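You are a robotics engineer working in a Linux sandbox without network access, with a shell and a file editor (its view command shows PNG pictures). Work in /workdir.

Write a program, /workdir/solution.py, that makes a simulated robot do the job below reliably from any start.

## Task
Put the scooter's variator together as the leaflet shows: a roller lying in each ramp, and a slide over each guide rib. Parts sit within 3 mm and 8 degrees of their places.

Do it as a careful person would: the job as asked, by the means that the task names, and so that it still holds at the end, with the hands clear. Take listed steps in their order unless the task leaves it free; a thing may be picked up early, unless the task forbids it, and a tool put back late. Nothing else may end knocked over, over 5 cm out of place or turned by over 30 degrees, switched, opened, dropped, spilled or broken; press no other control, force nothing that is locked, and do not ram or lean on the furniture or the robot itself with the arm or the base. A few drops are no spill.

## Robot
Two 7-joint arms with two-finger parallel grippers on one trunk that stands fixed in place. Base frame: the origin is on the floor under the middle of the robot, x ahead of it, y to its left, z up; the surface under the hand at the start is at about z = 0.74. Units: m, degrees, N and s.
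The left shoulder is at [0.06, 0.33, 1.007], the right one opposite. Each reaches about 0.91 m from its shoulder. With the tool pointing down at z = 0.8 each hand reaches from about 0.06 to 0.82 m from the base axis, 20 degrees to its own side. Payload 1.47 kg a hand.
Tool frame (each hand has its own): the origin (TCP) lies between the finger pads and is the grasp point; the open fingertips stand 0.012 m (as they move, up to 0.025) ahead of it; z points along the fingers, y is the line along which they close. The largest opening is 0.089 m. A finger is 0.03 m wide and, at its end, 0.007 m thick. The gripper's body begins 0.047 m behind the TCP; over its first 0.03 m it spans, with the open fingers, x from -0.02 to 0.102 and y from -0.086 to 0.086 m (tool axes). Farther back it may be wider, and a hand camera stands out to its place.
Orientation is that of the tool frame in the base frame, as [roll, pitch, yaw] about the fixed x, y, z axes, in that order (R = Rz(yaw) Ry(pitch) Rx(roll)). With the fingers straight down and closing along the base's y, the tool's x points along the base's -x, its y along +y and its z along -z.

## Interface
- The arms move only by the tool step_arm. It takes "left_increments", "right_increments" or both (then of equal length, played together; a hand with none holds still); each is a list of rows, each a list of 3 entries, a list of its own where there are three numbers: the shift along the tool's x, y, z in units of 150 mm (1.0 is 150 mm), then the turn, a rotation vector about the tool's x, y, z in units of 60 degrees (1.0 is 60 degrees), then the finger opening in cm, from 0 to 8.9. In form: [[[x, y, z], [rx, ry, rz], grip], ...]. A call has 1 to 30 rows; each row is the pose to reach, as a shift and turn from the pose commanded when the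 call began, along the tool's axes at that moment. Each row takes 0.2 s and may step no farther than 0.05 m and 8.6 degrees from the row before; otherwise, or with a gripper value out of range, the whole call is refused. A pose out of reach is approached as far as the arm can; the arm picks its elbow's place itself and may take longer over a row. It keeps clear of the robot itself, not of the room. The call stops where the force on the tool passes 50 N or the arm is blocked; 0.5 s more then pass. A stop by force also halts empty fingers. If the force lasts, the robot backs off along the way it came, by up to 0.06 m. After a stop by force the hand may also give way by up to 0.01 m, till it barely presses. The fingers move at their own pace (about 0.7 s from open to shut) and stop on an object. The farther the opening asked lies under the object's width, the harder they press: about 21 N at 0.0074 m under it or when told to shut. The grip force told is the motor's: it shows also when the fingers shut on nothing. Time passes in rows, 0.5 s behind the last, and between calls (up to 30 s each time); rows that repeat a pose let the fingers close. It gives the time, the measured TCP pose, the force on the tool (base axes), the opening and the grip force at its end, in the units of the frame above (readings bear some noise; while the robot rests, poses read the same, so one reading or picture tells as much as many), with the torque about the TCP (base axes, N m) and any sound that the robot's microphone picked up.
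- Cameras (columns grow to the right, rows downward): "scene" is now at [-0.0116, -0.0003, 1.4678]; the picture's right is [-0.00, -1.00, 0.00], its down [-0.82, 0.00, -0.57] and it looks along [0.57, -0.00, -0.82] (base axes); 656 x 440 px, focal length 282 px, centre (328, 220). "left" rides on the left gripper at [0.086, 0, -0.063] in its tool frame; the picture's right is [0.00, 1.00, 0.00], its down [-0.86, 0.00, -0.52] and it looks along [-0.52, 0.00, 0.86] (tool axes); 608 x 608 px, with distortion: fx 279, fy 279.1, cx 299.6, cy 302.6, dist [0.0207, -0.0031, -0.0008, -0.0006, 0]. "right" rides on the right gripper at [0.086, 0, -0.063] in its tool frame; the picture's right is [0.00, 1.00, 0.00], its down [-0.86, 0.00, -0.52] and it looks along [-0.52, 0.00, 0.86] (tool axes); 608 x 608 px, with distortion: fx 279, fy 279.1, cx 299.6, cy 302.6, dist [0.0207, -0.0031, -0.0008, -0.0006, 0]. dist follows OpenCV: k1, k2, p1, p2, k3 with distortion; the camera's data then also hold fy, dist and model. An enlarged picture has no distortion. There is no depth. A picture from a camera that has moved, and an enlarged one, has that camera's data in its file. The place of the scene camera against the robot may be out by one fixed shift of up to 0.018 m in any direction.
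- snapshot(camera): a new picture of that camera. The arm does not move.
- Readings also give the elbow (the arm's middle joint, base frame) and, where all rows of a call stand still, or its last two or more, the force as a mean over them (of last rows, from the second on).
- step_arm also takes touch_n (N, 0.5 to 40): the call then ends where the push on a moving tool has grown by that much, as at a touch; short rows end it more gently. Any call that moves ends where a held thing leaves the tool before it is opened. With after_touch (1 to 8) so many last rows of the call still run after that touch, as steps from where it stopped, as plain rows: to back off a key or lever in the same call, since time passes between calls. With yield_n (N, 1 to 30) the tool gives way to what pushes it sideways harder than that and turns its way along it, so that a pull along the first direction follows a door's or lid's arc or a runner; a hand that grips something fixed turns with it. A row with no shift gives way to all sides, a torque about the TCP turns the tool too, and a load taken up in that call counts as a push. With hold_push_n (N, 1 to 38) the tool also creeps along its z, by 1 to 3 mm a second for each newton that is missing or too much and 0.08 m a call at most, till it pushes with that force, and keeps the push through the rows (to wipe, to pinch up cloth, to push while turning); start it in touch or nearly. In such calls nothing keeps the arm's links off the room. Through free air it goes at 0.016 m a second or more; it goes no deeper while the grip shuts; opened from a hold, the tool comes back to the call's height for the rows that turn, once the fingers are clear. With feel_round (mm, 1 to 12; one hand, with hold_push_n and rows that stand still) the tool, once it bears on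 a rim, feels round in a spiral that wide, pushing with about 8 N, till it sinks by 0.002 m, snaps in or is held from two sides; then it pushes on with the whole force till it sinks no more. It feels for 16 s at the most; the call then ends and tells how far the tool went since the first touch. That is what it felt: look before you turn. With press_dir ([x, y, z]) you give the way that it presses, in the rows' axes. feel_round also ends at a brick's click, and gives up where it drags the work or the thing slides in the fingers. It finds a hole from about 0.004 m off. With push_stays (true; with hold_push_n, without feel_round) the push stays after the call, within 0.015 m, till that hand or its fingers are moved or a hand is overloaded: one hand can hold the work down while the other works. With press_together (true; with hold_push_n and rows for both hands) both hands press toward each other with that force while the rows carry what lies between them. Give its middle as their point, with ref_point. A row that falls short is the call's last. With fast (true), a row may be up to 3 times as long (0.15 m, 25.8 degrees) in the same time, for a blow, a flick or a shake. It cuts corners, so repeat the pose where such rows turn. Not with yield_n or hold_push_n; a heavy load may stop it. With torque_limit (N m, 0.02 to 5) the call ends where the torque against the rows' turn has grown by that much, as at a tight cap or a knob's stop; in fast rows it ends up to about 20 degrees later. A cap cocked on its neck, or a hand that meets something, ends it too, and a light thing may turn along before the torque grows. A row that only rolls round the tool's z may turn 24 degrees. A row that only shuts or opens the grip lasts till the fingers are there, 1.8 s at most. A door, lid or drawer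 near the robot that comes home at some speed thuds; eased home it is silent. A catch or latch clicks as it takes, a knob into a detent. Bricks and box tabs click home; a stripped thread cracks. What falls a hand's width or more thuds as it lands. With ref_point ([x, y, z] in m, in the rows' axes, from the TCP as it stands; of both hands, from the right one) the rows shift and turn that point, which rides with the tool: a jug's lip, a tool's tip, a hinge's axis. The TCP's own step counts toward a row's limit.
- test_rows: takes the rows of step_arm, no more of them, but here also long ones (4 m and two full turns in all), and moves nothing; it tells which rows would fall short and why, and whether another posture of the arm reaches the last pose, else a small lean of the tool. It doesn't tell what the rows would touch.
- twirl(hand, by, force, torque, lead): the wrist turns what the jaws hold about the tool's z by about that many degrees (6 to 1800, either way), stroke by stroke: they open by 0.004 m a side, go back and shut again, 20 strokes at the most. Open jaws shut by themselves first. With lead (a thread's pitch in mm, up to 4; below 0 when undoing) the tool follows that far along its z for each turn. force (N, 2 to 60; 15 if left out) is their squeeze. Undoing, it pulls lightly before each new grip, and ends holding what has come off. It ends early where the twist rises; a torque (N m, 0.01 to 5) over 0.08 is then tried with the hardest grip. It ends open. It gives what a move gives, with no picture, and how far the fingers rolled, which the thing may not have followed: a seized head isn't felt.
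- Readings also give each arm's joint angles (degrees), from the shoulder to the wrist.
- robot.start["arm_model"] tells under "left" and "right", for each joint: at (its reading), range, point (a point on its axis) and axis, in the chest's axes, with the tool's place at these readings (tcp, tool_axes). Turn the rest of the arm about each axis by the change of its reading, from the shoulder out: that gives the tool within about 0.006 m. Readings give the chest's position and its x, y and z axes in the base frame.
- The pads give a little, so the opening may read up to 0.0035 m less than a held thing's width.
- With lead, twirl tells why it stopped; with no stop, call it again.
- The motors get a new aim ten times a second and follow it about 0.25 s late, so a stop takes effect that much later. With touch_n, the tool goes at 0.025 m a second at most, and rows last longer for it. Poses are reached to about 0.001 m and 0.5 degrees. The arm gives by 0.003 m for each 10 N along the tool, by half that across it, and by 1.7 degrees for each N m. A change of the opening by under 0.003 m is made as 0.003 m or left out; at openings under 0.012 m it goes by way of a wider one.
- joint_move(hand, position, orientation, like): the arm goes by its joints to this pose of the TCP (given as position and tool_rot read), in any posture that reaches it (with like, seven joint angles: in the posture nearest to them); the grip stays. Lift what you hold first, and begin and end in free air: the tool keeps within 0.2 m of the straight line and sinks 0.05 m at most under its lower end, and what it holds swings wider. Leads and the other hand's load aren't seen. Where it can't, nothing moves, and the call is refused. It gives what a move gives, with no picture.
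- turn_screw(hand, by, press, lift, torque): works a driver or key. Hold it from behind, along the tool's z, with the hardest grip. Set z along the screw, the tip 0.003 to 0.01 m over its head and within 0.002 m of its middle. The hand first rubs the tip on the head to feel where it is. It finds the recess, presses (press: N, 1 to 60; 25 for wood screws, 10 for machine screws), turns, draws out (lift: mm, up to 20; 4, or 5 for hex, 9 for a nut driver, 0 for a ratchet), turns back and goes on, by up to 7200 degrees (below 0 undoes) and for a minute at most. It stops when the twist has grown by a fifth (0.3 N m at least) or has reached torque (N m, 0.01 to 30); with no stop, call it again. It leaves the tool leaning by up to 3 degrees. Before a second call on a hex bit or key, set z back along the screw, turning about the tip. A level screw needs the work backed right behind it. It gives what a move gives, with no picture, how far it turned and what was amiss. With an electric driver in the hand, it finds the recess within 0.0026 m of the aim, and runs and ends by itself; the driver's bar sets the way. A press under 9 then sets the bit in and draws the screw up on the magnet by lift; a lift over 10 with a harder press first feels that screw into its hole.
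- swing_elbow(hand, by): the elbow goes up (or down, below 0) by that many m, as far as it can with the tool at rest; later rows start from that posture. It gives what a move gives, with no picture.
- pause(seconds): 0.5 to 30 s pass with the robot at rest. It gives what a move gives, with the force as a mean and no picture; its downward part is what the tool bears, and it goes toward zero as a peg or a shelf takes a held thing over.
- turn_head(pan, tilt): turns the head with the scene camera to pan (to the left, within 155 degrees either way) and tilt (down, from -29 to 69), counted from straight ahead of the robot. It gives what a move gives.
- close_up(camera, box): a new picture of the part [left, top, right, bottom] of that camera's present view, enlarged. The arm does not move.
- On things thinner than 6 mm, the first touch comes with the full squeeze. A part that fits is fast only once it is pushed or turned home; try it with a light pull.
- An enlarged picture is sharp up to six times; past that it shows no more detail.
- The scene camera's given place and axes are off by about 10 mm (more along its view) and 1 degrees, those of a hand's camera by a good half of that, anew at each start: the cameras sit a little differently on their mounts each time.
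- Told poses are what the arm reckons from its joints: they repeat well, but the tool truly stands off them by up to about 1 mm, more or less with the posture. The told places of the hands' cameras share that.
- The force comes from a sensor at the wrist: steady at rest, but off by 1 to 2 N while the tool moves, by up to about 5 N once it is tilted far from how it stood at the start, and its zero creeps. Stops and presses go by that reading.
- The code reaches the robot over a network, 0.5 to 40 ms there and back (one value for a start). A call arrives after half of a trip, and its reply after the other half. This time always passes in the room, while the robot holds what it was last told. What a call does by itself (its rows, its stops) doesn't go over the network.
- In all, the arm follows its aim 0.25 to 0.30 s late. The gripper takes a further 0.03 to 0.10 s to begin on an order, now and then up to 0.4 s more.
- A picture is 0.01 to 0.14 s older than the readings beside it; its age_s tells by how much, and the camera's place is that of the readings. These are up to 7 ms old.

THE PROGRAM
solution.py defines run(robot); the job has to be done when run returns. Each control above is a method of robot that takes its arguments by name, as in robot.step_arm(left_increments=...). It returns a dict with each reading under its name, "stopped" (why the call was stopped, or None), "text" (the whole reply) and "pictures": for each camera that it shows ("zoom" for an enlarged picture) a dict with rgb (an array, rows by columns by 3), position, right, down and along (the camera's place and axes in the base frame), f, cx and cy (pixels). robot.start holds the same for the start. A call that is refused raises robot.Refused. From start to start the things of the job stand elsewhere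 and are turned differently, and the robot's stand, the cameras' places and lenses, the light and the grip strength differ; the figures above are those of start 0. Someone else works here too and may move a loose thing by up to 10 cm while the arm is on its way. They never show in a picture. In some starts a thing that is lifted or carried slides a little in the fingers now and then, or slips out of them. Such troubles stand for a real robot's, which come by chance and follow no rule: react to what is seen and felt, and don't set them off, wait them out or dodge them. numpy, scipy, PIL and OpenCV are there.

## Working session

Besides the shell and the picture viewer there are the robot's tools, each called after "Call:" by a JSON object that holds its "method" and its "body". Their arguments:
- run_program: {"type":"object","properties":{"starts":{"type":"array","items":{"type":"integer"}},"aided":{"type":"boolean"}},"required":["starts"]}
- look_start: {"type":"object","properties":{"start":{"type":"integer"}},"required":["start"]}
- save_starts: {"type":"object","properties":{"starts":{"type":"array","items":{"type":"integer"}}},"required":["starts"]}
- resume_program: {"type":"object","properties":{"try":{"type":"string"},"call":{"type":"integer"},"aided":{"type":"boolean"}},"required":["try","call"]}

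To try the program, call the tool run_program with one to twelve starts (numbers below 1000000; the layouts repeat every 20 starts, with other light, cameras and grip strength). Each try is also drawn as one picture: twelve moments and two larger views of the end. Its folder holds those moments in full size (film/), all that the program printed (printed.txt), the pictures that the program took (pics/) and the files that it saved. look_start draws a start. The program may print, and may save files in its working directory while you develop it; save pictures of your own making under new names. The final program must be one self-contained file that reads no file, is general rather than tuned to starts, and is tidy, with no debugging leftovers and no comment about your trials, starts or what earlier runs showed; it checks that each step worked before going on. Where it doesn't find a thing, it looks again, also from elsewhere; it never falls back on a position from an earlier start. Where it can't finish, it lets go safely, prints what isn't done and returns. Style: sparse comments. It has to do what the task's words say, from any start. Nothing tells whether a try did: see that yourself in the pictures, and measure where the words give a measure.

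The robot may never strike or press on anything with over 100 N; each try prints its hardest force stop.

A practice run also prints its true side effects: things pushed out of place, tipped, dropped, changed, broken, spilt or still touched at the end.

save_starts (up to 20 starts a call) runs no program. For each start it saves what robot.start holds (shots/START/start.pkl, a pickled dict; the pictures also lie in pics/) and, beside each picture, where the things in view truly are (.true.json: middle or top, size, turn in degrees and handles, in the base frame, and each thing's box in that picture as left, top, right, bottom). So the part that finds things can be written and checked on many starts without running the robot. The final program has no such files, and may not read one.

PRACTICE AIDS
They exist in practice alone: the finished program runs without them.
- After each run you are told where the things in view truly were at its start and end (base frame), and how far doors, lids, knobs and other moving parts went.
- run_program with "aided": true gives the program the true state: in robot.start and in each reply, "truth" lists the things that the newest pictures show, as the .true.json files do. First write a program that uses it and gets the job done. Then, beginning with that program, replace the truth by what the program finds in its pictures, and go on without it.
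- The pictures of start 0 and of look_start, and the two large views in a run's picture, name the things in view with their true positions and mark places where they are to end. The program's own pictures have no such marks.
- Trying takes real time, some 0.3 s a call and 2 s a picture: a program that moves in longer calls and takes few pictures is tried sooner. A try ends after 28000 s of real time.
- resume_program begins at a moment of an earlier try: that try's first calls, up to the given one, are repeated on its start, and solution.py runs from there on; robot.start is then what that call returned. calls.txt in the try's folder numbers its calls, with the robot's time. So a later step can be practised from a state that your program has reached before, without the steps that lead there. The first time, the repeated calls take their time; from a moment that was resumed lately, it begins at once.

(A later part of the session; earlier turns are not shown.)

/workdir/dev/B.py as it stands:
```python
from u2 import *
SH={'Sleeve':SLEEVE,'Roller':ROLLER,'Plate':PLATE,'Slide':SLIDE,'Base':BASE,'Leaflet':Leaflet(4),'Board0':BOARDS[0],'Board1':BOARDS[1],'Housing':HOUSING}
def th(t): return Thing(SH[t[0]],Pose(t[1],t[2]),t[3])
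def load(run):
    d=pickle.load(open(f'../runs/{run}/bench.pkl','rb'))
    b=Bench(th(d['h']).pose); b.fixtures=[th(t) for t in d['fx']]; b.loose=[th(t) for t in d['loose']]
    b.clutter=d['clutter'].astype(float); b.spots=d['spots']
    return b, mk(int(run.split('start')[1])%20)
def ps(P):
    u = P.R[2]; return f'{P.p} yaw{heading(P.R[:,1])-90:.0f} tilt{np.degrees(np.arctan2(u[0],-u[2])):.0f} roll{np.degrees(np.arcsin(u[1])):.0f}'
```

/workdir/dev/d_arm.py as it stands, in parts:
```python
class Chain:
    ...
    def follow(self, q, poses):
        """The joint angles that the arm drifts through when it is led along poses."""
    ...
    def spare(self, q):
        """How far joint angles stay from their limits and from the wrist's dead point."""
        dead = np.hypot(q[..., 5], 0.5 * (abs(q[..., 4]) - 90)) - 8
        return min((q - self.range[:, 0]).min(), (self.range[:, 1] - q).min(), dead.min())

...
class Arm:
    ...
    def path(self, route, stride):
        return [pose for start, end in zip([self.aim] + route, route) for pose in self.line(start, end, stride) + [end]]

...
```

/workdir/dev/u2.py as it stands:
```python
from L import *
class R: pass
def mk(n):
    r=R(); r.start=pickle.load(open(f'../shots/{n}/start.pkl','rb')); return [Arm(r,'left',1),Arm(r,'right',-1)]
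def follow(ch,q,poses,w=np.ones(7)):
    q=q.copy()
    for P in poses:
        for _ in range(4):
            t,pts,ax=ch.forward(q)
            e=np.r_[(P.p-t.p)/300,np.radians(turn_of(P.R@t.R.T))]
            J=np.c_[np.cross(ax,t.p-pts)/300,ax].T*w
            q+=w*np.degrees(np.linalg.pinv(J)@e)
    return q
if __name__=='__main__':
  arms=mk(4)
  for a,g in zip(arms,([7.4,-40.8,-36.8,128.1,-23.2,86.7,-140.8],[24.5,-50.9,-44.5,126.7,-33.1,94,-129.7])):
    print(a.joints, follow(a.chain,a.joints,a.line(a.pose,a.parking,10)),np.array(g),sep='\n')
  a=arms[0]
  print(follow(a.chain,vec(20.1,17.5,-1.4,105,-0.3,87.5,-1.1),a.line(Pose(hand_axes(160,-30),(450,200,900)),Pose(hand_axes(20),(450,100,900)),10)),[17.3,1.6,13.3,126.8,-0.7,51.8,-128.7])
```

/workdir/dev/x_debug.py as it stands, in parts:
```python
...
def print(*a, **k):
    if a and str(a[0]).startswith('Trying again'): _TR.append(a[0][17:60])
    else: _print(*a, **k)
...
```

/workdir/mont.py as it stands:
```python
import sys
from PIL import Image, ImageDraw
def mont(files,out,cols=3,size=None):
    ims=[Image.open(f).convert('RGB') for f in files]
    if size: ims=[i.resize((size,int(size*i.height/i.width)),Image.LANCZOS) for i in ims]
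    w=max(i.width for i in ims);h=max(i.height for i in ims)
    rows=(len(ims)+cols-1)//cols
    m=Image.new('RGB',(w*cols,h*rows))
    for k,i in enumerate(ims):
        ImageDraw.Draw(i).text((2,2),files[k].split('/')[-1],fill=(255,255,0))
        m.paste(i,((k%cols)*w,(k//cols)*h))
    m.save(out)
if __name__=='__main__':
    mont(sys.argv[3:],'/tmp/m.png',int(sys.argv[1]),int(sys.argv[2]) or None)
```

Call:
{"method": "run_program", "body": {"starts": [6,15,5,7,10,11]}}

```text
start 6: the program ran to its end; ended at 703 s after 368 calls; force stops 0; side effects: none; picture: runs/015_start6/film.png
truly, at the start (base frame, m): green roller middle [0.762, 0.294, 0.749], turned 74.0 degrees; green roller middle [0.498, 0.254, 0.758], turned 100.0 degrees; green roller middle [0.487, 0.036, 0.749], turned 11.0 degrees; green roller middle [0.506, -0.025, 0.749], turned -102.0 degrees; green roller middle [0.698, 0.303, 0.749], turned 139.0 degrees; green roller middle [0.604, 0.007, 0.757], turned -76.0 degrees; steel sleeve middle [0.459, -0.19, 0.752], turned -87.0 degrees; ramp plate middle [0.694, -0.013, 0.759], turned -17.0 degrees; white slide middle [0.56, -0.3, 0.748], turned -95.0 degrees; white slide middle [0.57, 0.059, 0.756], turned 120.0 degrees; white slide middle [0.529, 0.02, 0.748], turned -145.0 degrees; roller board middle [0.554, 0.279, 0.746], turned -78.0 degrees; orange lead middle [0.519, -0.342, 0.742]; slide board middle [0.607, -0.147, 0.748], turned -86.0 degrees; orange plug middle [0.629, -0.318, 0.746], turned -90.0 degrees; orange plug middle [0.629, -0.366, 0.746], turned -90.0 degrees
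truly, at the end (base frame, m): green roller middle [0.65, 0.043, 0.779], turned -57.0 degrees; green roller middle [0.624, 0.087, 0.779], turned 120.0 degrees; green roller middle [0.611, 0.066, 0.779], turned 0.0 degrees; green roller middle [0.624, 0.043, 0.779], turned -119.0 degrees; green roller middle [0.65, 0.088, 0.779], turned 60.0 degrees; green roller middle [0.663, 0.066, 0.779], turned 179.0 degrees; steel sleeve middle [0.637, 0.065, 0.769], turned -97.0 degrees; ramp plate middle [0.637, 0.065, 0.795], turned 30.0 degrees; white slide middle [0.671, 0.085, 0.794], turned 29.0 degrees; white slide middle [0.602, 0.085, 0.794], turned 151.0 degrees; white slide middle [0.637, 0.025, 0.794], turned -90.0 degrees; perished brown damper middle [0.517, 0.605, 0.753], turned -20.0 degrees; yellow lead middle [0.519, -0.458, 0.742]; orange lead middle [0.519, -0.342, 0.742]
calls 368 cpu 146 seated 11 {'the fingers missed a roller.': 1, 'the left arm was stopped: stopped in row 9 ': 1}

start 15: the program ran to its end; ended at 687 s after 340 calls; force stops 0; side effects: none; picture: runs/015_start15/film.png
truly, at the start (base frame, m): green roller middle [0.557, 0.159, 0.749], turned 86.0 degrees; green roller middle [0.419, 0.097, 0.758], turned -108.0 degrees; green roller middle [0.486, -0.143, 0.749], turned -122.0 degrees; green roller middle [0.411, 0.078, 0.747], turned -168.0 degrees; green roller middle [0.291, 0.161, 0.749], turned 86.0 degrees; green roller middle [0.298, 0.018, 0.749], turned 49.0 degrees; steel sleeve middle [0.358, -0.102, 0.759], turned 20.0 degrees; ramp plate middle [0.424, -0.336, 0.753], turned -65.0 degrees; white slide middle [0.576, -0.003, 0.746], turned -76.0 degrees; white slide middle [0.356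, -0.051, 0.748], turned -112.0 degrees; white slide middle [0.272, -0.168, 0.748], turned 176.0 degrees; roller board middle [0.437, 0.165, 0.746], turned -90.0 degrees; slide board middle [0.437, -0.235, 0.748], turned -90.0 degrees
truly, at the end (base frame, m): green roller middle [0.5, -0.058, 0.779], turned 120.0 degrees; green roller middle [0.474, -0.057, 0.779], turned -120.0 degrees; green roller middle [0.513, -0.035, 0.779], turned -180.0 degrees; green roller middle [0.5, -0.013, 0.779], turned -121.0 degrees; green roller middle [0.474, -0.013, 0.779], turned 121.0 degrees; green roller middle [0.461, -0.035, 0.779], turned 0.0 degrees; steel sleeve middle [0.487, -0.035, 0.769], turned 16.0 degrees; ramp plate middle [0.487, -0.035, 0.795], turned 30.0 degrees; white slide middle [0.522, -0.015, 0.794], turned 30.0 degrees; white slide middle [0.453, -0.015, 0.794], turned 150.0 degrees; white slide middle [0.487, -0.075, 0.794], turned -90.0 degrees; dust cover middle [0.487, 0.705, 0.867], turned -90.0 degrees; perished brown damper middle [0.367, 0.505, 0.753], turned -20.0 degrees; yellow lead middle [0.369, -0.558, 0.742]; sprocket carrier middle [0.487, 0.705, 0.836], turned -90.0 degrees; orange lead middle [0.369, -0.442, 0.742]
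calls 340 cpu 132 seated 11 {'the right hand fell short.': 1}

start 5: the program ran to its end; ended at 658 s after 319 calls; force stops 0; side effects: none; picture: runs/015_start5/film.png
truly, at the start (base frame, m): green roller middle [0.394, 0.132, 0.758], turned -97.0 degrees; green roller middle [0.575, 0.077, 0.749], turned -131.0 degrees; green roller middle [0.35, 0.075, 0.749], turned 105.0 degrees; green roller middle [0.508, 0.297, 0.749], turned -12.0 degrees; green roller middle [0.375, -0.009, 0.749], turned 91.0 degrees; green roller middle [0.596, -0.097, 0.749], turned 146.0 degrees; steel sleeve middle [0.3, -0.344, 0.759], turned 15.0 degrees; ramp plate middle [0.522, -0.262, 0.763], turned -23.0 degrees; white slide middle [0.414, -0.366, 0.748], turned -51.0 degrees; white slide middle [0.523, 0.026, 0.756], turned -100.0 degrees; white slide middle [0.514, -0.095, 0.756], turned -75.0 degrees; roller board middle [0.474, 0.192, 0.746], turned -97.0 degrees; slide board middle [0.445, -0.222, 0.748], turned -93.0 degrees; orange plug middle [0.479, -0.418, 0.746], turned -90.0 degrees; orange lead middle [0.369, -0.442, 0.742]; orange plug middle [0.479, -0.466, 0.746], turned -90.0 degrees
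truly, at the end (base frame, m): green roller middle [0.475, -0.013, 0.779], turned -58.0 degrees; green roller middle [0.513, -0.035, 0.779], turned -180.0 degrees; green roller middle [0.461, -0.035, 0.779], turned 0.0 degrees; green roller middle [0.5, -0.012, 0.779], turned 60.0 degrees; green roller middle [0.474, -0.057, 0.779], turned 58.0 degrees; green roller middle [0.5, -0.057, 0.779], turned 121.0 degrees; ramp plate middle [0.488, -0.035, 0.795], turned 30.0 degrees; white slide middle [0.487, -0.075, 0.794], turned -90.0 degrees; white slide middle [0.522, -0.015, 0.794], turned 30.0 degrees; white slide middle [0.453, -0.015, 0.794], turned 150.0 degrees; dust cover middle [0.487, 0.705, 0.867], turned -90.0 degrees; perished brown damper middle [0.367, 0.505, 0.753], turned -20.0 degrees; yellow lead middle [0.369, -0.558, 0.742]; sprocket carrier middle [0.487, 0.705, 0.836], turned -90.0 degrees; orange lead middle [0.369, -0.442, 0.742]; yellow plug middle [0.479, -0.582, 0.746], turned -90.0 degrees
calls 319 cpu 153 seated 11 {'a roller is no longer where it was.': 1}

start 7: the program ran to its end; ended at 505 s after 264 calls; force stops 0; side effects: none; picture: runs/015_start7/film.png
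truly, at the start (base frame, m): green roller middle [0.388, 0.028, 0.749], turned 114.0 degrees; green roller middle [0.426, 0.086, 0.749], turned -8.0 degrees; green roller middle [0.626, 0.219, 0.749], turned -55.0 degrees; green roller middle [0.459, 0.229, 0.758], turned 16.0 degrees; green roller middle [0.622, -0.001, 0.749], turned -89.0 degrees; green roller middle [0.513, 0.09, 0.757], turned -93.0 degrees; steel sleeve middle [0.33, -0.013, 0.759], turned -176.0 degrees; ramp plate middle [0.548, -0.164, 0.761], turned -120.0 degrees; white slide middle [0.429, -0.041, 0.748], turned 37.0 degrees; white slide middle [0.462, -0.137, 0.757], turned 1.0 degrees; white slide middle [0.346, 0.044, 0.748], turned 67.0 degrees; roller board middle [0.498, 0.235, 0.746], turned -90.0 degrees; slide board middle [0.503, -0.211, 0.748], turned -91.0 degrees
truly, at the end (base frame, m): green roller middle [0.524, 0.038, 0.779], turned 121.0 degrees; green roller middle [0.512, 0.015, 0.779], turned 0.0 degrees; green roller middle [0.563, 0.015, 0.779], turned -180.0 degrees; green roller middle [0.55, 0.037, 0.779], turned 58.0 degrees; green roller middle [0.55, -0.007, 0.779], turned 117.0 degrees; green roller middle [0.524, -0.007, 0.779], turned -121.0 degrees; steel sleeve middle [0.537, 0.015, 0.769], turned 171.0 degrees; ramp plate middle [0.537, 0.015, 0.795], turned -90.0 degrees; white slide middle [0.502, 0.035, 0.794], turned 150.0 degrees; white slide middle [0.537, -0.025, 0.794], turned -90.0 degrees; white slide middle [0.571, 0.035, 0.794], turned 30.0 degrees; perished brown damper middle [0.417, 0.555, 0.753], turned -20.0 degrees; yellow lead middle [0.419, -0.508, 0.742]; dust cover middle [0.537, 0.755, 0.867], turned -90.0 degrees; orange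 lead middle [0.419, -0.392, 0.742]; sprocket carrier middle [0.537, 0.755, 0.836], turned -90.0 degrees
calls 264 cpu 92 seated 11 {}

start 10: the program ran to its end; ended at 9 s after 5 calls; force stops 0; side effects: none; picture: runs/015_start10/film.png
truly, at the start (base frame, m): green roller middle [0.439, 0.235, 0.758], turned 158.0 degrees; green roller middle [0.492, 0.086, 0.749], turned 100.0 degrees; green roller middle [0.37, -0.025, 0.749], turned -52.0 degrees; green roller middle [0.551, 0.079, 0.749], turned 163.0 degrees; green roller middle [0.431, 0.091, 0.749], turned 156.0 degrees; green roller middle [0.436, -0.077, 0.757], turned 99.0 degrees; steel sleeve middle [0.332, -0.106, 0.759], turned -150.0 degrees; ramp plate middle [0.443, -0.158, 0.756], turned -80.0 degrees; white slide middle [0.343, -0.363, 0.748], turned 178.0 degrees; white slide middle [0.527, -0.177, 0.757], turned -50.0 degrees; white slide middle [0.444, -0.342, 0.748], turned 173.0 degrees; orange plug middle [0.479, -0.418, 0.746], turned -90.0 degrees; slide board middle [0.425, -0.232, 0.748], turned -91.0 degrees; orange lead middle [0.369, -0.442, 0.742]; orange plug middle [0.479, -0.466, 0.746], turned -90.0 degrees; roller board middle [0.404, 0.197, 0.746], turned -91.0 degrees
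truly, at the end (base frame, m): green roller middle [0.439, 0.235, 0.758], turned 158.0 degrees; green roller middle [0.492, 0.086, 0.749], turned 100.0 degrees; green roller middle [0.37, -0.025, 0.749], turned -52.0 degrees; green roller middle [0.551, 0.079, 0.749], turned 163.0 degrees; green roller middle [0.431, 0.091, 0.749], turned 156.0 degrees; green roller middle [0.436, -0.077, 0.757], turned 99.0 degrees; steel sleeve middle [0.332, -0.106, 0.759], turned -150.0 degrees; ramp plate middle [0.443, -0.158, 0.756], turned -80.0 degrees; white slide middle [0.343, -0.363, 0.748], turned 178.0 degrees; white slide middle [0.527, -0.177, 0.757], turned -50.0 degrees; white slide middle [0.444, -0.342, 0.748], turned 173.0 degrees; orange lead middle [0.369, -0.442, 0.742]; orange plug middle [0.479, -0.418, 0.746], turned -90.0 degrees; orange plug middle [0.479, -0.466, 0.746], turned -90.0 degrees; dust cover middle [0.487, 0.705, 0.867], turned -90.0 degrees; perished brown damper middle [0.367, 0.505, 0.753], turned -20.0 degrees
Not done, as the right hand fell short. Not in place: 1 x sleeve, 6 x roller, 1 x ramp plate, 3 x slide.
calls 5 cpu 0 seated None {}

start 11: the program ran to its end; ended at 466 s after 248 calls; force stops 0; side effects: none; picture: runs/015_start11/film.png
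truly, at the start (base frame, m): green roller middle [0.671, 0.15, 0.749], turned 92.0 degrees; green roller middle [0.568, 0.372, 0.749], turned -44.0 degrees; green roller middle [0.47, 0.091, 0.749], turned 71.0 degrees; green roller middle [0.457, 0.024, 0.749], turned 83.0 degrees; green roller middle [0.436, 0.086, 0.749], turned 95.0 degrees; green roller middle [0.377, -0.077, 0.749], turned 5.0 degrees; steel sleeve middle [0.475, -0.079, 0.759], turned 122.0 degrees; ramp plate middle [0.573, -0.196, 0.763], turned -11.0 degrees; white slide middle [0.389, -0.277, 0.748], turned 157.0 degrees; white slide middle [0.527, -0.278, 0.757], turned -20.0 degrees; white slide middle [0.385, -0.159, 0.748], turned -171.0 degrees; roller board middle [0.537, 0.215, 0.746], turned -90.0 degrees; slide board middle [0.55, -0.204, 0.748], turned -92.0 degrees
truly, at the end (base frame, m): green roller middle [0.612, 0.015, 0.779], turned 179.0 degrees; green roller middle [0.6, 0.037, 0.779], turned -120.0 degrees; green roller middle [0.561, 0.015, 0.779], turned -2.0 degrees; green roller middle [0.574, -0.007, 0.779], turned 60.0 degrees; green roller middle [0.574, 0.038, 0.779], turned 120.0 degrees; green roller middle [0.6, -0.007, 0.779], turned -59.0 degrees; steel sleeve middle [0.587, 0.015, 0.769], turned 137.0 degrees; ramp plate middle [0.587, 0.015, 0.795], turned 30.0 degrees; white slide middle [0.552, 0.035, 0.794], turned 150.0 degrees; white slide middle [0.621, 0.034, 0.794], turned 30.0 degrees; white slide middle [0.587, -0.025, 0.794], turned -90.0 degrees; perished brown damper middle [0.467, 0.555, 0.753], turned -20.0 degrees; yellow lead middle [0.469, -0.508, 0.742]; orange lead middle [0.469, -0.392, 0.742]; dust cover middle [0.587,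 0.755, 0.867], turned -90.0 degrees; sprocket carrier middle [0.587, 0.755, 0.836], turned -90.0 degrees
calls 248 cpu 84 seated 11 {}
```

```bash
cd /workdir; cat runs/015_start10/log.txt runs/015_start10/calls.txt; grep -B2 -A3 TROUBLE runs/015_start15/log.txt | cut -c1-200; python3 odd.py 015; cd dev; cat > v3.py <<'EOF'
from B import *
for n in range(20):
    for a in mk(n):
        q=a.chain.follow(a.joints,a.path([a.parking],30)); 
        if a.chain.spare(q)<12 or n==10: print(n,a.name,a.joints,ps(a.pose),q[-1],a.chain.spare(q).round())
EOF
python3 v3.py
```

```text
[5 c0] TROUBLE the right hand fell short
1 4.4 s step_arm
2 6.8 s step_arm
3 7.6 s step_arm
4 8.3 s step_arm
5 9.1 s step_arm
[129 c68] set_opening 20.4 gap20.7 F[0.7, -0.5, -0.4] sq0.0
[131 c68]   plan look there cost6.0 0.2s left [347.3 231.9 851.5] yaw-220 tilt-20 roll0
[136 c69] TROUBLE the right hand fell short
[146 c87] survey 
   Leaflet [615.  -16.8 741. ] up[0.85, 0.0, 0.52] yaw5 s0.00
   Base [486.6 -35.  739. ] up[0.0, -0.0, 1.0] yaw90 s0.00
== 015_start10
[5 c0] TROUBLE the right hand fell short
== 015_start11
[244 c82] confirm s0.60 c1.0 d [ 0.1 -0.2 0. ] [ 0.2 0. -0.8]
[247 c83] confirm s0.63 c1.0 d [ 0.1 -0.2 0. ] [ 0.7 -0.5 -0.5]
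== 015_start15
[115 c66] plan take a roller cost25.4 9.0s right [409. 65. 768.8] yaw79 tilt-15 roll0 w18 open23.0 clr2.1
[136 c69] TROUBLE the right hand fell short
[203 c102] inspect s0.74 c1.0 d [ 2. -4. 2.2] [-0. 0. -0.]
[229 c110] feel left0.5 err[-0.2 -0. 0.5] F[-0.2, -0.1, 0.3] put a ramp
[280 c120] plan take a slide cost30.5 1.2s right [583.4 -5.5 768.5] yaw-7 tilt-0 roll0 w17 open29.0 clr4.3
[293 c122] feel left0.5 err[0.5 0.1 0.1] F[0.2, 0.1, 1.0] put a slide
[302 c125] plan take a slide cost24.0 1.1s right [300.9 15.1 769.2] yaw-90 tilt-30 roll-0 w17.7 open29.7 clr2.3
== 015_start5
[130 c66] close_i s0.00 c0.0 d [0. 0. 0.] [-84. -38.1 -38.1]
[130 c66] TROUBLE a roller is no longer where it was
[209 c99] feel left4.7 err[0.2 0.4 4.7] F[-0.3, -0.8, 1.9] put a slide
[221 c125] plan take a slide cost41.0 22.5s DRAG right [ 516.4 -102.8 789.7] yaw-75 tilt0 roll0 [ -0. -30. 0.] [ -0. -30. 0.]
[226 c126] feel left2.1 err[-0.1 -0.4 2.1] F[0.3, -0.6, 0.5] take a slide
[232 c128] examine Slide [ 516.2 -128.8 747.1] up[-1.0, 0.0, -0.02] yaw89 s0.84 c1.0 d [ 2.5 -5.1 -9.8]
[234 c131] plan take a slide cost26.1 1.2s right [ 516.6 -139.7 774. ] yaw90 tilt-30 roll0 w17.7 open25.7 clr2.5
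[247 c133] feel left0.5 err[-0.3 0.3 0.2] F[0.6, -0.5, 0.2] put a slide
[252 c135] examine Slide [302.2 1.3 748.7] up[0.27, -0.96, -0.05] yaw112 s0.27 c0.0 d [ 1.4 0. -0.5]
[274 c144] plan take a slide cost23.6 1.3s right [270.4 1.3 769.5] yaw1 tilt-15 roll0 w17.7 open29.7 clr3.1
[296 c147] examine Slide [305.3 123.2 747.9] up[-0.0, 0.01, 1.0] yaw-45 s0.88 c1.0 d [ 4.2 -3.9 -0.7]
== 015_start6
[48 c38] feel left12.1 err[-0.5 0.5 12.1] F[-2.5, -0.6, -0.1] put a sleeve
[81 c43] TROUBLE the fingers missed a roller
[130 c80] plan take a roller cost41.4 18.3s DRAG left [601. 2.3 791. ] yaw60 tilt0 roll0 [-11.6 -3.2 0. ] [-11.6 -3.1 0. ]
[135 c80] feel left2.5 err[0.3 0.3 2.4] F[-0.3, 0.1, 0.6] take a roller
[161 c88] plan take a roller cost20.8 2.9s left [759.2 293.4 766.7] yaw-17 tilt0 roll0 w18 open30.0 clr2.3
[206 c99] close_i s0.98 c1.0 d [-1.1 3.2 -0.1] [ 0. -0. -0.2]
[222 c102] confirm s0.58 c1.0 d [ 0.1 -0.2 -0.1] [-0.3 0.5 -1.9]
[266 c117] plan take a slide cost16.7 2.4s left [561.3 54. 782.6] yaw-150 tilt-0 roll0 w12.5 open17.5 clr2.5
[274 c118] STOP stopped in row 9 (left hand): the held thing left the tool; the commanded pose is now the measured one
[274 c118] TROUBLE the left arm was stopped: stopped in row 9 (left hand): the held thing left the tool; the commanded pose is now the measured one [ 
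[290 c132] plan take a slide cost21.6 1.0s left [396. 48. 769.5] yaw-149 tilt45 roll-0 w17.7 open29.7 clr3.3
[298 c132] inspect s0.83 c0.3 d [-1.4 -1.4 -0.9] [-3. 5. 0.]
[321 c136] feel left4.7 err[-0. -0.2 4.7] F[-0.3, 0.2, 1.5] put a slide
[326 c138] feel left2.7 err[-1.3 0.7 2.3] F[-2.7, 1.8, 3.5] put a slide
[353 c142] feel left2.6 err[0.7 0.6 2.4] F[-1.3, -0.3, 3.1] put a slide
== 015_start7
[89 c51] confirm s0.62 c1.0 d [0. 0.1 0. ] [ 0. -0. -0.2]
[110 c60] plan take a roller cost18.4 5.1s left [508.6 96.8 777.4] yaw-183 tilt-0 roll15 w18 open23.0 clr2.5
[117 c61] inspect s0.86 c1.0 d [-2.2 -0.7 -2.9] [ 0. 0.1 -0.1]
[183 c73] confirm s0.57 c1.0 d [ 0.1 0. -0. ] [ 0. 0. -0.]
[186 c73] confirm s0.53 c1.0 d [ 0.1 0.1 -0. ] [0.8 0. 2.9]
[186 c74] confirm s0.63 c1.0 d [ 0. -0.1 -0. ] [-0. -0. -1.8]
[186 c74] confirm s0.63 c1.0 d [ 0.1 -0.1 0. ] [0.4 0.6 1.1]
10 left [  28.3   -2.8    3.5  106.3    0.2   76.5 -148.2] [ 455.    84.4 1051.1] yaw0 tilt0 roll-0 [  -9.3  -34.6  -26.3  128.7  -14.7   83.2 -119.7] 29.0
10 right [  63.5  -40.   -49.9  126.8  -29.7   82.7 -154.6] [ 423.4 -345.8 1029.5] yaw0 tilt0 roll0 [  93.  -103.7  -23.3  117.1  -63.1  154.4 -411.8] -237.0
```

```bash
wc -l /tmp/mc0; grep -v "OK$" /tmp/mc0 | cut -c1-220; grep "OK$" /tmp/mc0 | grep "drag\|ROUTE\|route" | cut -c1-260
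```

```text
287 /tmp/mc0
0 014_start6 slide rel[163. 215.   8.] up[0. 0. 1.] NOPICK
220 014_start4 slide rel[180. 238.   6.] up[1. 0. 0.] NOPICK
77 012_start2 slide rel[-22.  66.  14.] up[1. 0. 0.] drag58/30 pick27 pick1 OK
122 014_start6 slide rel[69.  1. 14.] up[-1.  0.  0.] drag53/30 pick23 pick1 OK
135 013_start3 ramp plate rel[ 185. -188.    3.] up[0. 0. 1.] route35 route34 pick1 OK
139 013_start3 roller rel[ 54. -59.  15.] up[ 0.  0. -1.] pick26 route33 pick3 route32 OK
168 013_start19 roller rel[ 108. -314.    7.] up[ 0.  0. -1.] pick34 NOROUTE right [ 592.6 -335.2  803.2] yaw-83 tilt-30 roll-0 [-20.  32.  34. 110. -57.  61. -49.] -> [ 363.3 -738.6  793. ] yaw-240 tilt45 roll0 pick3 OK
256 013_start3 slide rel[-30. -61.  16.] up[0. 0. 1.] drag42/30 pick1 OK
266 013_start19 roller rel[ 68. -11.  17.] up[0. 1. 0.] drag40/30 pick3 OK
```

```bash
cd /workdir; sed -n '/^\[318/,/^\[331/p;/^\[35[0-3]/p' runs/015_start6/log.txt | grep -v STOP | cut -c1-150; sed -n '/^\[7[5-9]/p;/^\[8[01]/p' runs/015_start6/log.txt | cut -c1-150; sed -n '/^\[20[5-9]/p;/^\[21[0-8]/p' runs/015_start5/log.txt | grep -v STOP| cut -c1-150; grep -h "^\[12[0-8]" runs/015_start15/log.txt | tail -3| cut -c1-150; python3 mont.py 3 400 runs/015_start7/f183_conf.jpg runs/015_start7/f186_conf.jpg runs/015_start7/f089_conf.jpg runs/015_start11/f244_conf.jpg runs/015_start11/f247_conf.jpg runs/015_start5/f252_exam.jpg
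```

```text
[318 c135]     inspect s0.72 c0.3 d [-0.1  0.  -0.1] [0.2 0.3 0. ]
[318 c136]     inspect s0.73 c0.3 d [-0.1  0.1 -0.1] [0.2 0.3 0. ]
[318 c136] inspect held [-2.4  0.  26.6]
[319 c136]     refit_h s0.77  d [ 1.2 -0.3 -0.1] [-0.  -0.1  0.1]
[319 c136]   plan put a slide down cost0.0 0.0s [606.2  82.4 819.8] yaw-210 tilt0 roll0 seatTrue clr3.8
[321 c136] feel left4.7 err[-0.  -0.2  4.7] F[-0.3, 0.2, 1.5] q[17. 34.  9. 95. -6. 52. -1.]
[323 c137]     inspect s0.71 c0.3 d [ 0.1 -0.   0.1] [ 0.  -0.1  0. ]
[323 c137]     inspect s0.71 c0.3 d [ 0.1 -0.1  0.1] [ 0. -0.  0.]
[323 c137] inspect held [-2.3  0.  26.5]
[324 c138]     refit_h s0.82  d [ 1.2 -0.2 -0.4] [ 0.  -0.1  0.1]
[324 c138]   plan put a slide down cost0.0 0.0s [606.1  82.5 819.3] yaw-210 tilt0 roll0 seatTrue clr3.8
[326 c138] feel left2.7 err[-1.3  0.7  2.3] F[-2.7, 1.8, 3.5] q[16. 34. 10. 95. -6. 51. -2.]
[329 c138]     inspect s0.71 c0.2 d [-0.  0. -0.] [0. 0. 0.]
[329 c138]     inspect s0.71 c0.2 d [-0.  0. -0.] [0. 0. 0.]
[329 c138] inspect held [-2.4 -0.  26.6]
[330 c139]     refit_h s0.81  d [ 1.3 -0.4 -0.4] [-0.  -0.1  0.1]
[330 c139]   plan put a slide down cost0.0 0.0s [606.2  82.4 819.4] yaw-210 tilt0 roll0 seatTrue clr3.8
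[332 c139] feel left0.0 err[-1.4  0.9 -0.1] F[-1.7, 0.4, 0.4] q[16. 34.  9. 95. -6. 51. -2.]
[333 c139] set_opening 20.099999999999998 gap19.5 F[-0.3, -0.3, -0.3] sq0.0
[336 c139]     confirm s0.94 c1.0 d [-0.  -0.   0.1] [ 0.5  0.4 -0. ]
[336 c139] note Slide r40.15 a120.0 z53.68 zaxis-83.8/0.6 yaw120.0 SEATED
[336 c139]   plan look there cost6.8 0.0s right [ 543.4 -285.6  865.1] yaw-40 tilt0 roll0
[340 c140]     examine Slide [ 560.4 -300.2  747.8] up[-0.0, -0.0, 1.0] yaw-95 s0.87 c1.0 d [-0.1 -0.2 -0.4] 
[340 c141]   plan take a slide cost2.9 0.4s right [ 560.9 -293.2  773.9] yaw85 tilt15 roll-0 w17.7 open25.7 clr4.0
[343 c141]     close_i s0.98 c1.0 d [ 0.4 -1.  -0.1] [ 0.  -0.   0.1]
[345 c141] feel left0.0 err[ 0.4 -0.2 -0.3] F[0.4, -0.7, -0.2] q[ 19.  26. -11. 117. -15.  42. 116.]
[346 c141] set_opening 9.7 gap17.7 F[0.4, -0.8, -0.4] sq19.3
[348 c141]     inspect s0.84 c0.9 d [ 0.2  0.9 -0.5] [-0.2 -0.   0. ]
[348 c141] inspect held [-0.9 -0.1 27.3]
[348 c141]   plan put a slide down cost1.6 0.0s [667.2  80.5 819.6] yaw-150 tilt15 roll0 seatTrue clr1.5
[350 c141]     inspect s0.77 c0.5 d [0.2 0.  0.4] [-0.   0.1  0. ]
[350 c141]     inspect s0.77 c0.5 d [0.2 0.  0.4] [-0.   0.1  0. ]
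[350 c141] inspect held [-0.7 -0.  27. ]
[350 c141] inspect held [-0.7 -0.  27. ]
[351 c142]     refit_h s0.81  d [ 0.9  0.4 -1.2] [ 0.  -0.  -0.2]
[351 c142]     refit_h s0.81  d [ 0.9  0.4 -1.2] [ 0.  -0.  -0.2]
[351 c142]   plan put a slide down cost0.7 0.0s [666.8  81.1 818.6] yaw-150 tilt15 roll0 seatTrue clr1.3
[351 c142]   plan put a slide down cost0.7 0.0s [666.8  81.1 818.6] yaw-150 tilt15 roll0 seatTrue clr1.3
[353 c142] feel left2.6 err[0.7 0.6 2.4] F[-1.3, -0.3, 3.1] q[ 24.  53.  17.  68. -20.  47.  14.]
[353 c142] feel left2.6 err[0.7 0.6 2.4] F[-1.3, -0.3, 3.1] q[ 24.  53.  17.  68. -20.  47.  14.]
[356 c142]     inspect s0.80 c0.3 d [-0.  -0.  -0.1] [ 0.1 -0.   0. ]
[356 c142] inspect held [-0.7 -0.  27. ]
[357 c143]     refit_h s0.82  d [ 1.1  0.4 -1.1] [ 0.  -0.  -0.2]
[357 c143]   plan put a slide down cost0.7 0.0s [667.   81.1 818.6] yaw-150 tilt15 roll0 seatTrue clr1.3
[359 c143] feel left0.0 err[-0.1  0.3  1.7] F[-0.3, 0.2, 2.8] q[ 24.  53.  16.  69. -20.  46.  14.]
[360 c143] set_opening 20.099999999999998 gap20.0 F[0.2, 0.8, 2.8] sq0.4
[363 c143]     confirm s0.93 c1.0 d [-0.3 -0.1  0.2] [ 0.2 -0.2 -0.6]
[363 c143] note Slide r39.87 a0.1 z53.80 zaxis-168.6/0.3 yaw-0.7 SEATED
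[363 c145]   plan look there cost13.7 1.9s right [629.1  61.2 903.4] yaw-160 tilt15 roll0
[365 c146]     refit_h s0.85  d [ 1.6  0.5 -1. ] [ 0.  -0.1 -0.1]
[365 c146]     confirm s0.80 c1.0 d [-0.4 -0.1  0.3] [0.  0.2 0.3]
[365 c146] note Plate r0.44 a166.3 z51.34 zaxis-37.3/0.2 yaw0.3 SEATED
[365 c146]     confirm s0.86 c1.0 d [-0.3 -0.   0.1] [ 0.2 -0.5  0. ]
[365 c146] note Slide r40.18 a-120.4 z53.69 zaxis167.8/0.5 yaw-119.9 SEATED
[365 c146]     confirm s0.77 c1.0 d [-0.3 -0.1  0.1] [ 0.2 -0.8  0.3]
[365 c146] note Slide r40.35 a120.3 z53.73 zaxis161.5/0.9 yaw120.5 SEATED
[365 c146]     confirm s0.74 c1.0 d [-0.2 -0.1  0. ] [ 0.3 -0.5 -1. ]
[365 c146] note Slide r39.92 a-0.0 z53.63 zaxis-175.9/0.5 yaw-0.6 SEATED
[76 c43]     close_i s0.95 c1.0 d [ 0.4 -0.4  0. ] [0.  0.  0.2]
[78 c43] feel left0.0 err[-0.5  0.5  0.7] F[-0.1, 0.0, 0.4] q[ 48.  34.  -9. 103.   8.  44.  24.]
[79 c43] set_opening 6 gap5.7 F[0.1, -0.2, 0.5] sq0.1
[80 c43] set_opening 26.0 gap25.5 F[0.1, 0.1, 0.6] sq0.0
[81 c43] TROUBLE the fingers missed a roller
[206 c98]     inspect s0.86 c1.0 d [-0.   0.1  0.1] [-0. -0.  0.]
[206 c98] inspect held [-0.1 -0.2 25.8]
[207 c99]     refit_h s0.87  d [-0.2  0.6 -0.1] [-0.1  0.   0. ]
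[207 c99]   plan put a slide down cost0.0 0.0s [487.2 -73.4 818.5] yaw-90 tilt-0 roll-0 seatTrue clr2.6
[209 c99] feel left4.7 err[0.2 0.4 4.7] F[-0.3, -0.8, 1.9] q[ 22.  17.  10. 121.  -4.  42. -56.]
[211 c99]     inspect s0.84 c1.0 d [0.  0.1 0.1] [-0.  0.  0.]
[211 c99] inspect held [ 0.  -0.2 25.7]
[212 c100]     refit_h s0.88  d [-0.3  0.5 -0.1] [-0.1  0.  -0. ]
[212 c100]   plan put a slide down cost0.0 0.0s [487.  -73.5 818.4] yaw-90 tilt-0 roll-0 seatTrue clr2.5
[214 c100] feel left0.0 err[ 0.2 -0.7  0.3] F[-0.4, -2.4, 1.2] q[ 22.  18.   9. 121.  -5.  42. -55.]
[215 c100] set_opening 20.099999999999998 gap19.9 F[0.6, -0.8, 1.2] sq0.1
[218 c100]     confirm s0.93 c1.0 d [ 0.   0.2 -0.1] [-1.1 -0.5 -0.3]
[218 c100] note Slide r39.98 a-119.9 z53.54 zaxis84.1/1.2 yaw-120.2 SEATED
[218 c100]   plan look there cost6.7 0.2s right [ 511.1 -102.6  873.6] yaw-120 tilt15 roll0
[126 c68] inspect held [-5.8 -0.  24.9]
[126 c68]   plan put a roller down cost20.4 0.0s [284.5 261.8 766.8] yaw-150 tilt60 roll0 seatFalse clr3.4
[128 c68] feel left0.0 err[0.1 0.4 0.5] F[0.7, -0.5, -0.6] q[ 102.   44.  -27.  108. -101.   30.  150.]
```

View /tmp/m.png

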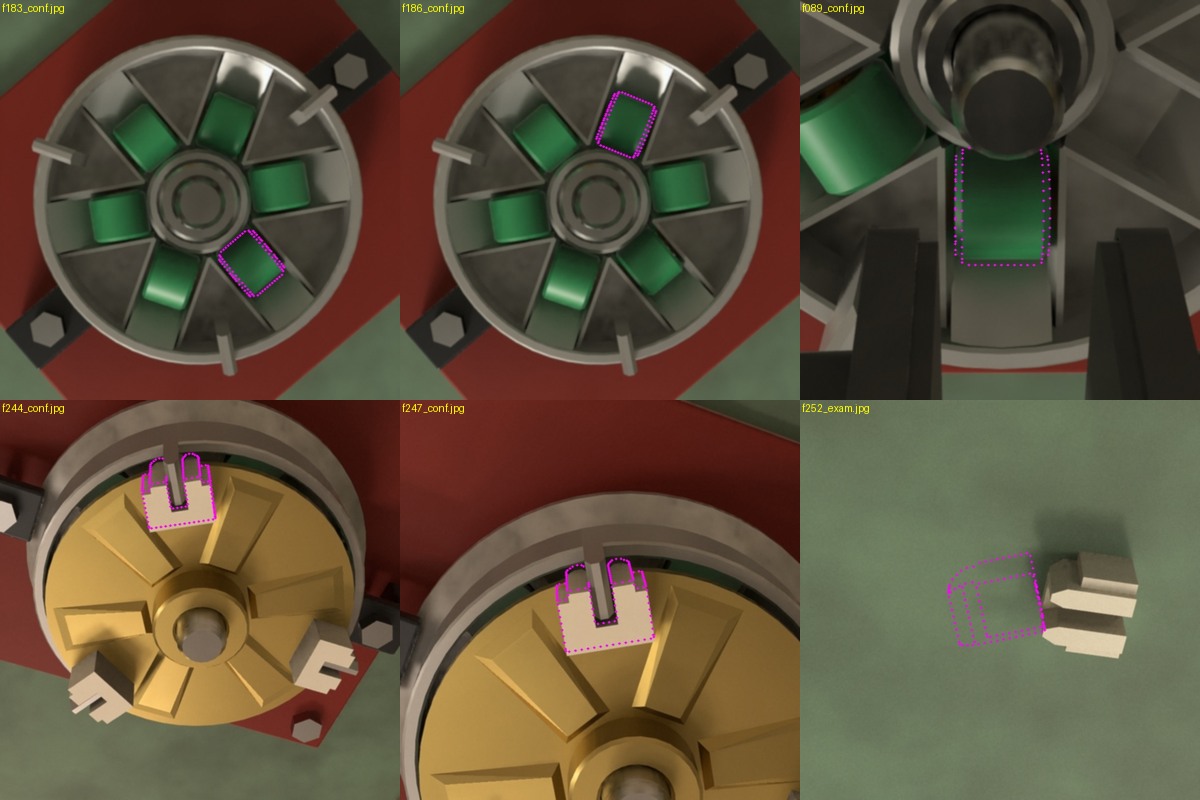

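```bash
cd /workdir/dev; ls; wc -l *.py | tail -40
```

```text
B.py
L.py
S.py
a_base.py
a_motion.py
b_shapes.py
base0.py
c_vision.py
cal.pkl
d_arm.py
ds.py
e1.py
e2.py
e3.py
e4.py
e5.py
e_plan.py
f_task.py
g1.py
g2.py
g3.py
g4.py
g5.py
g6.py
g7.py
g8.py
g9.py
geo.py
h.pkl
h2.pkl
mc.py
mk.sh
old
scal.pkl
sub.py
t1.py
t2.py
t3.py
t4.py
t5.py
t6.py
t7.py
t8.py
u1.py
u2.py
u3.py
u4.py
v1.py
v2.py
v3.py
v4.py
v5.py
v6.py
v7.py
v8.py
v9.py
x_debug.py
x_log.py
    21 e4.py
    47 e5.py
   372 e_plan.py
   407 f_task.py
    12 g1.py
    11 g2.py
    30 g3.py
    32 g4.py
    23 g5.py
    21 g6.py
    20 g7.py
    20 g8.py
    39 g9.py
    81 geo.py
    60 mc.py
     3 sub.py
    34 t1.py
    14 t2.py
     7 t3.py
    17 t4.py
    25 t5.py
    16 t6.py
    27 t7.py
    13 t8.py
    14 u1.py
    19 u2.py
    12 u3.py
     3 u4.py
    12 v1.py
    18 v2.py
     5 v3.py
    10 v4.py
    23 v5.py
    21 v6.py
    13 v7.py
    14 v8.py
    11 v9.py
    99 x_debug.py
    22 x_log.py
  2966 total
```

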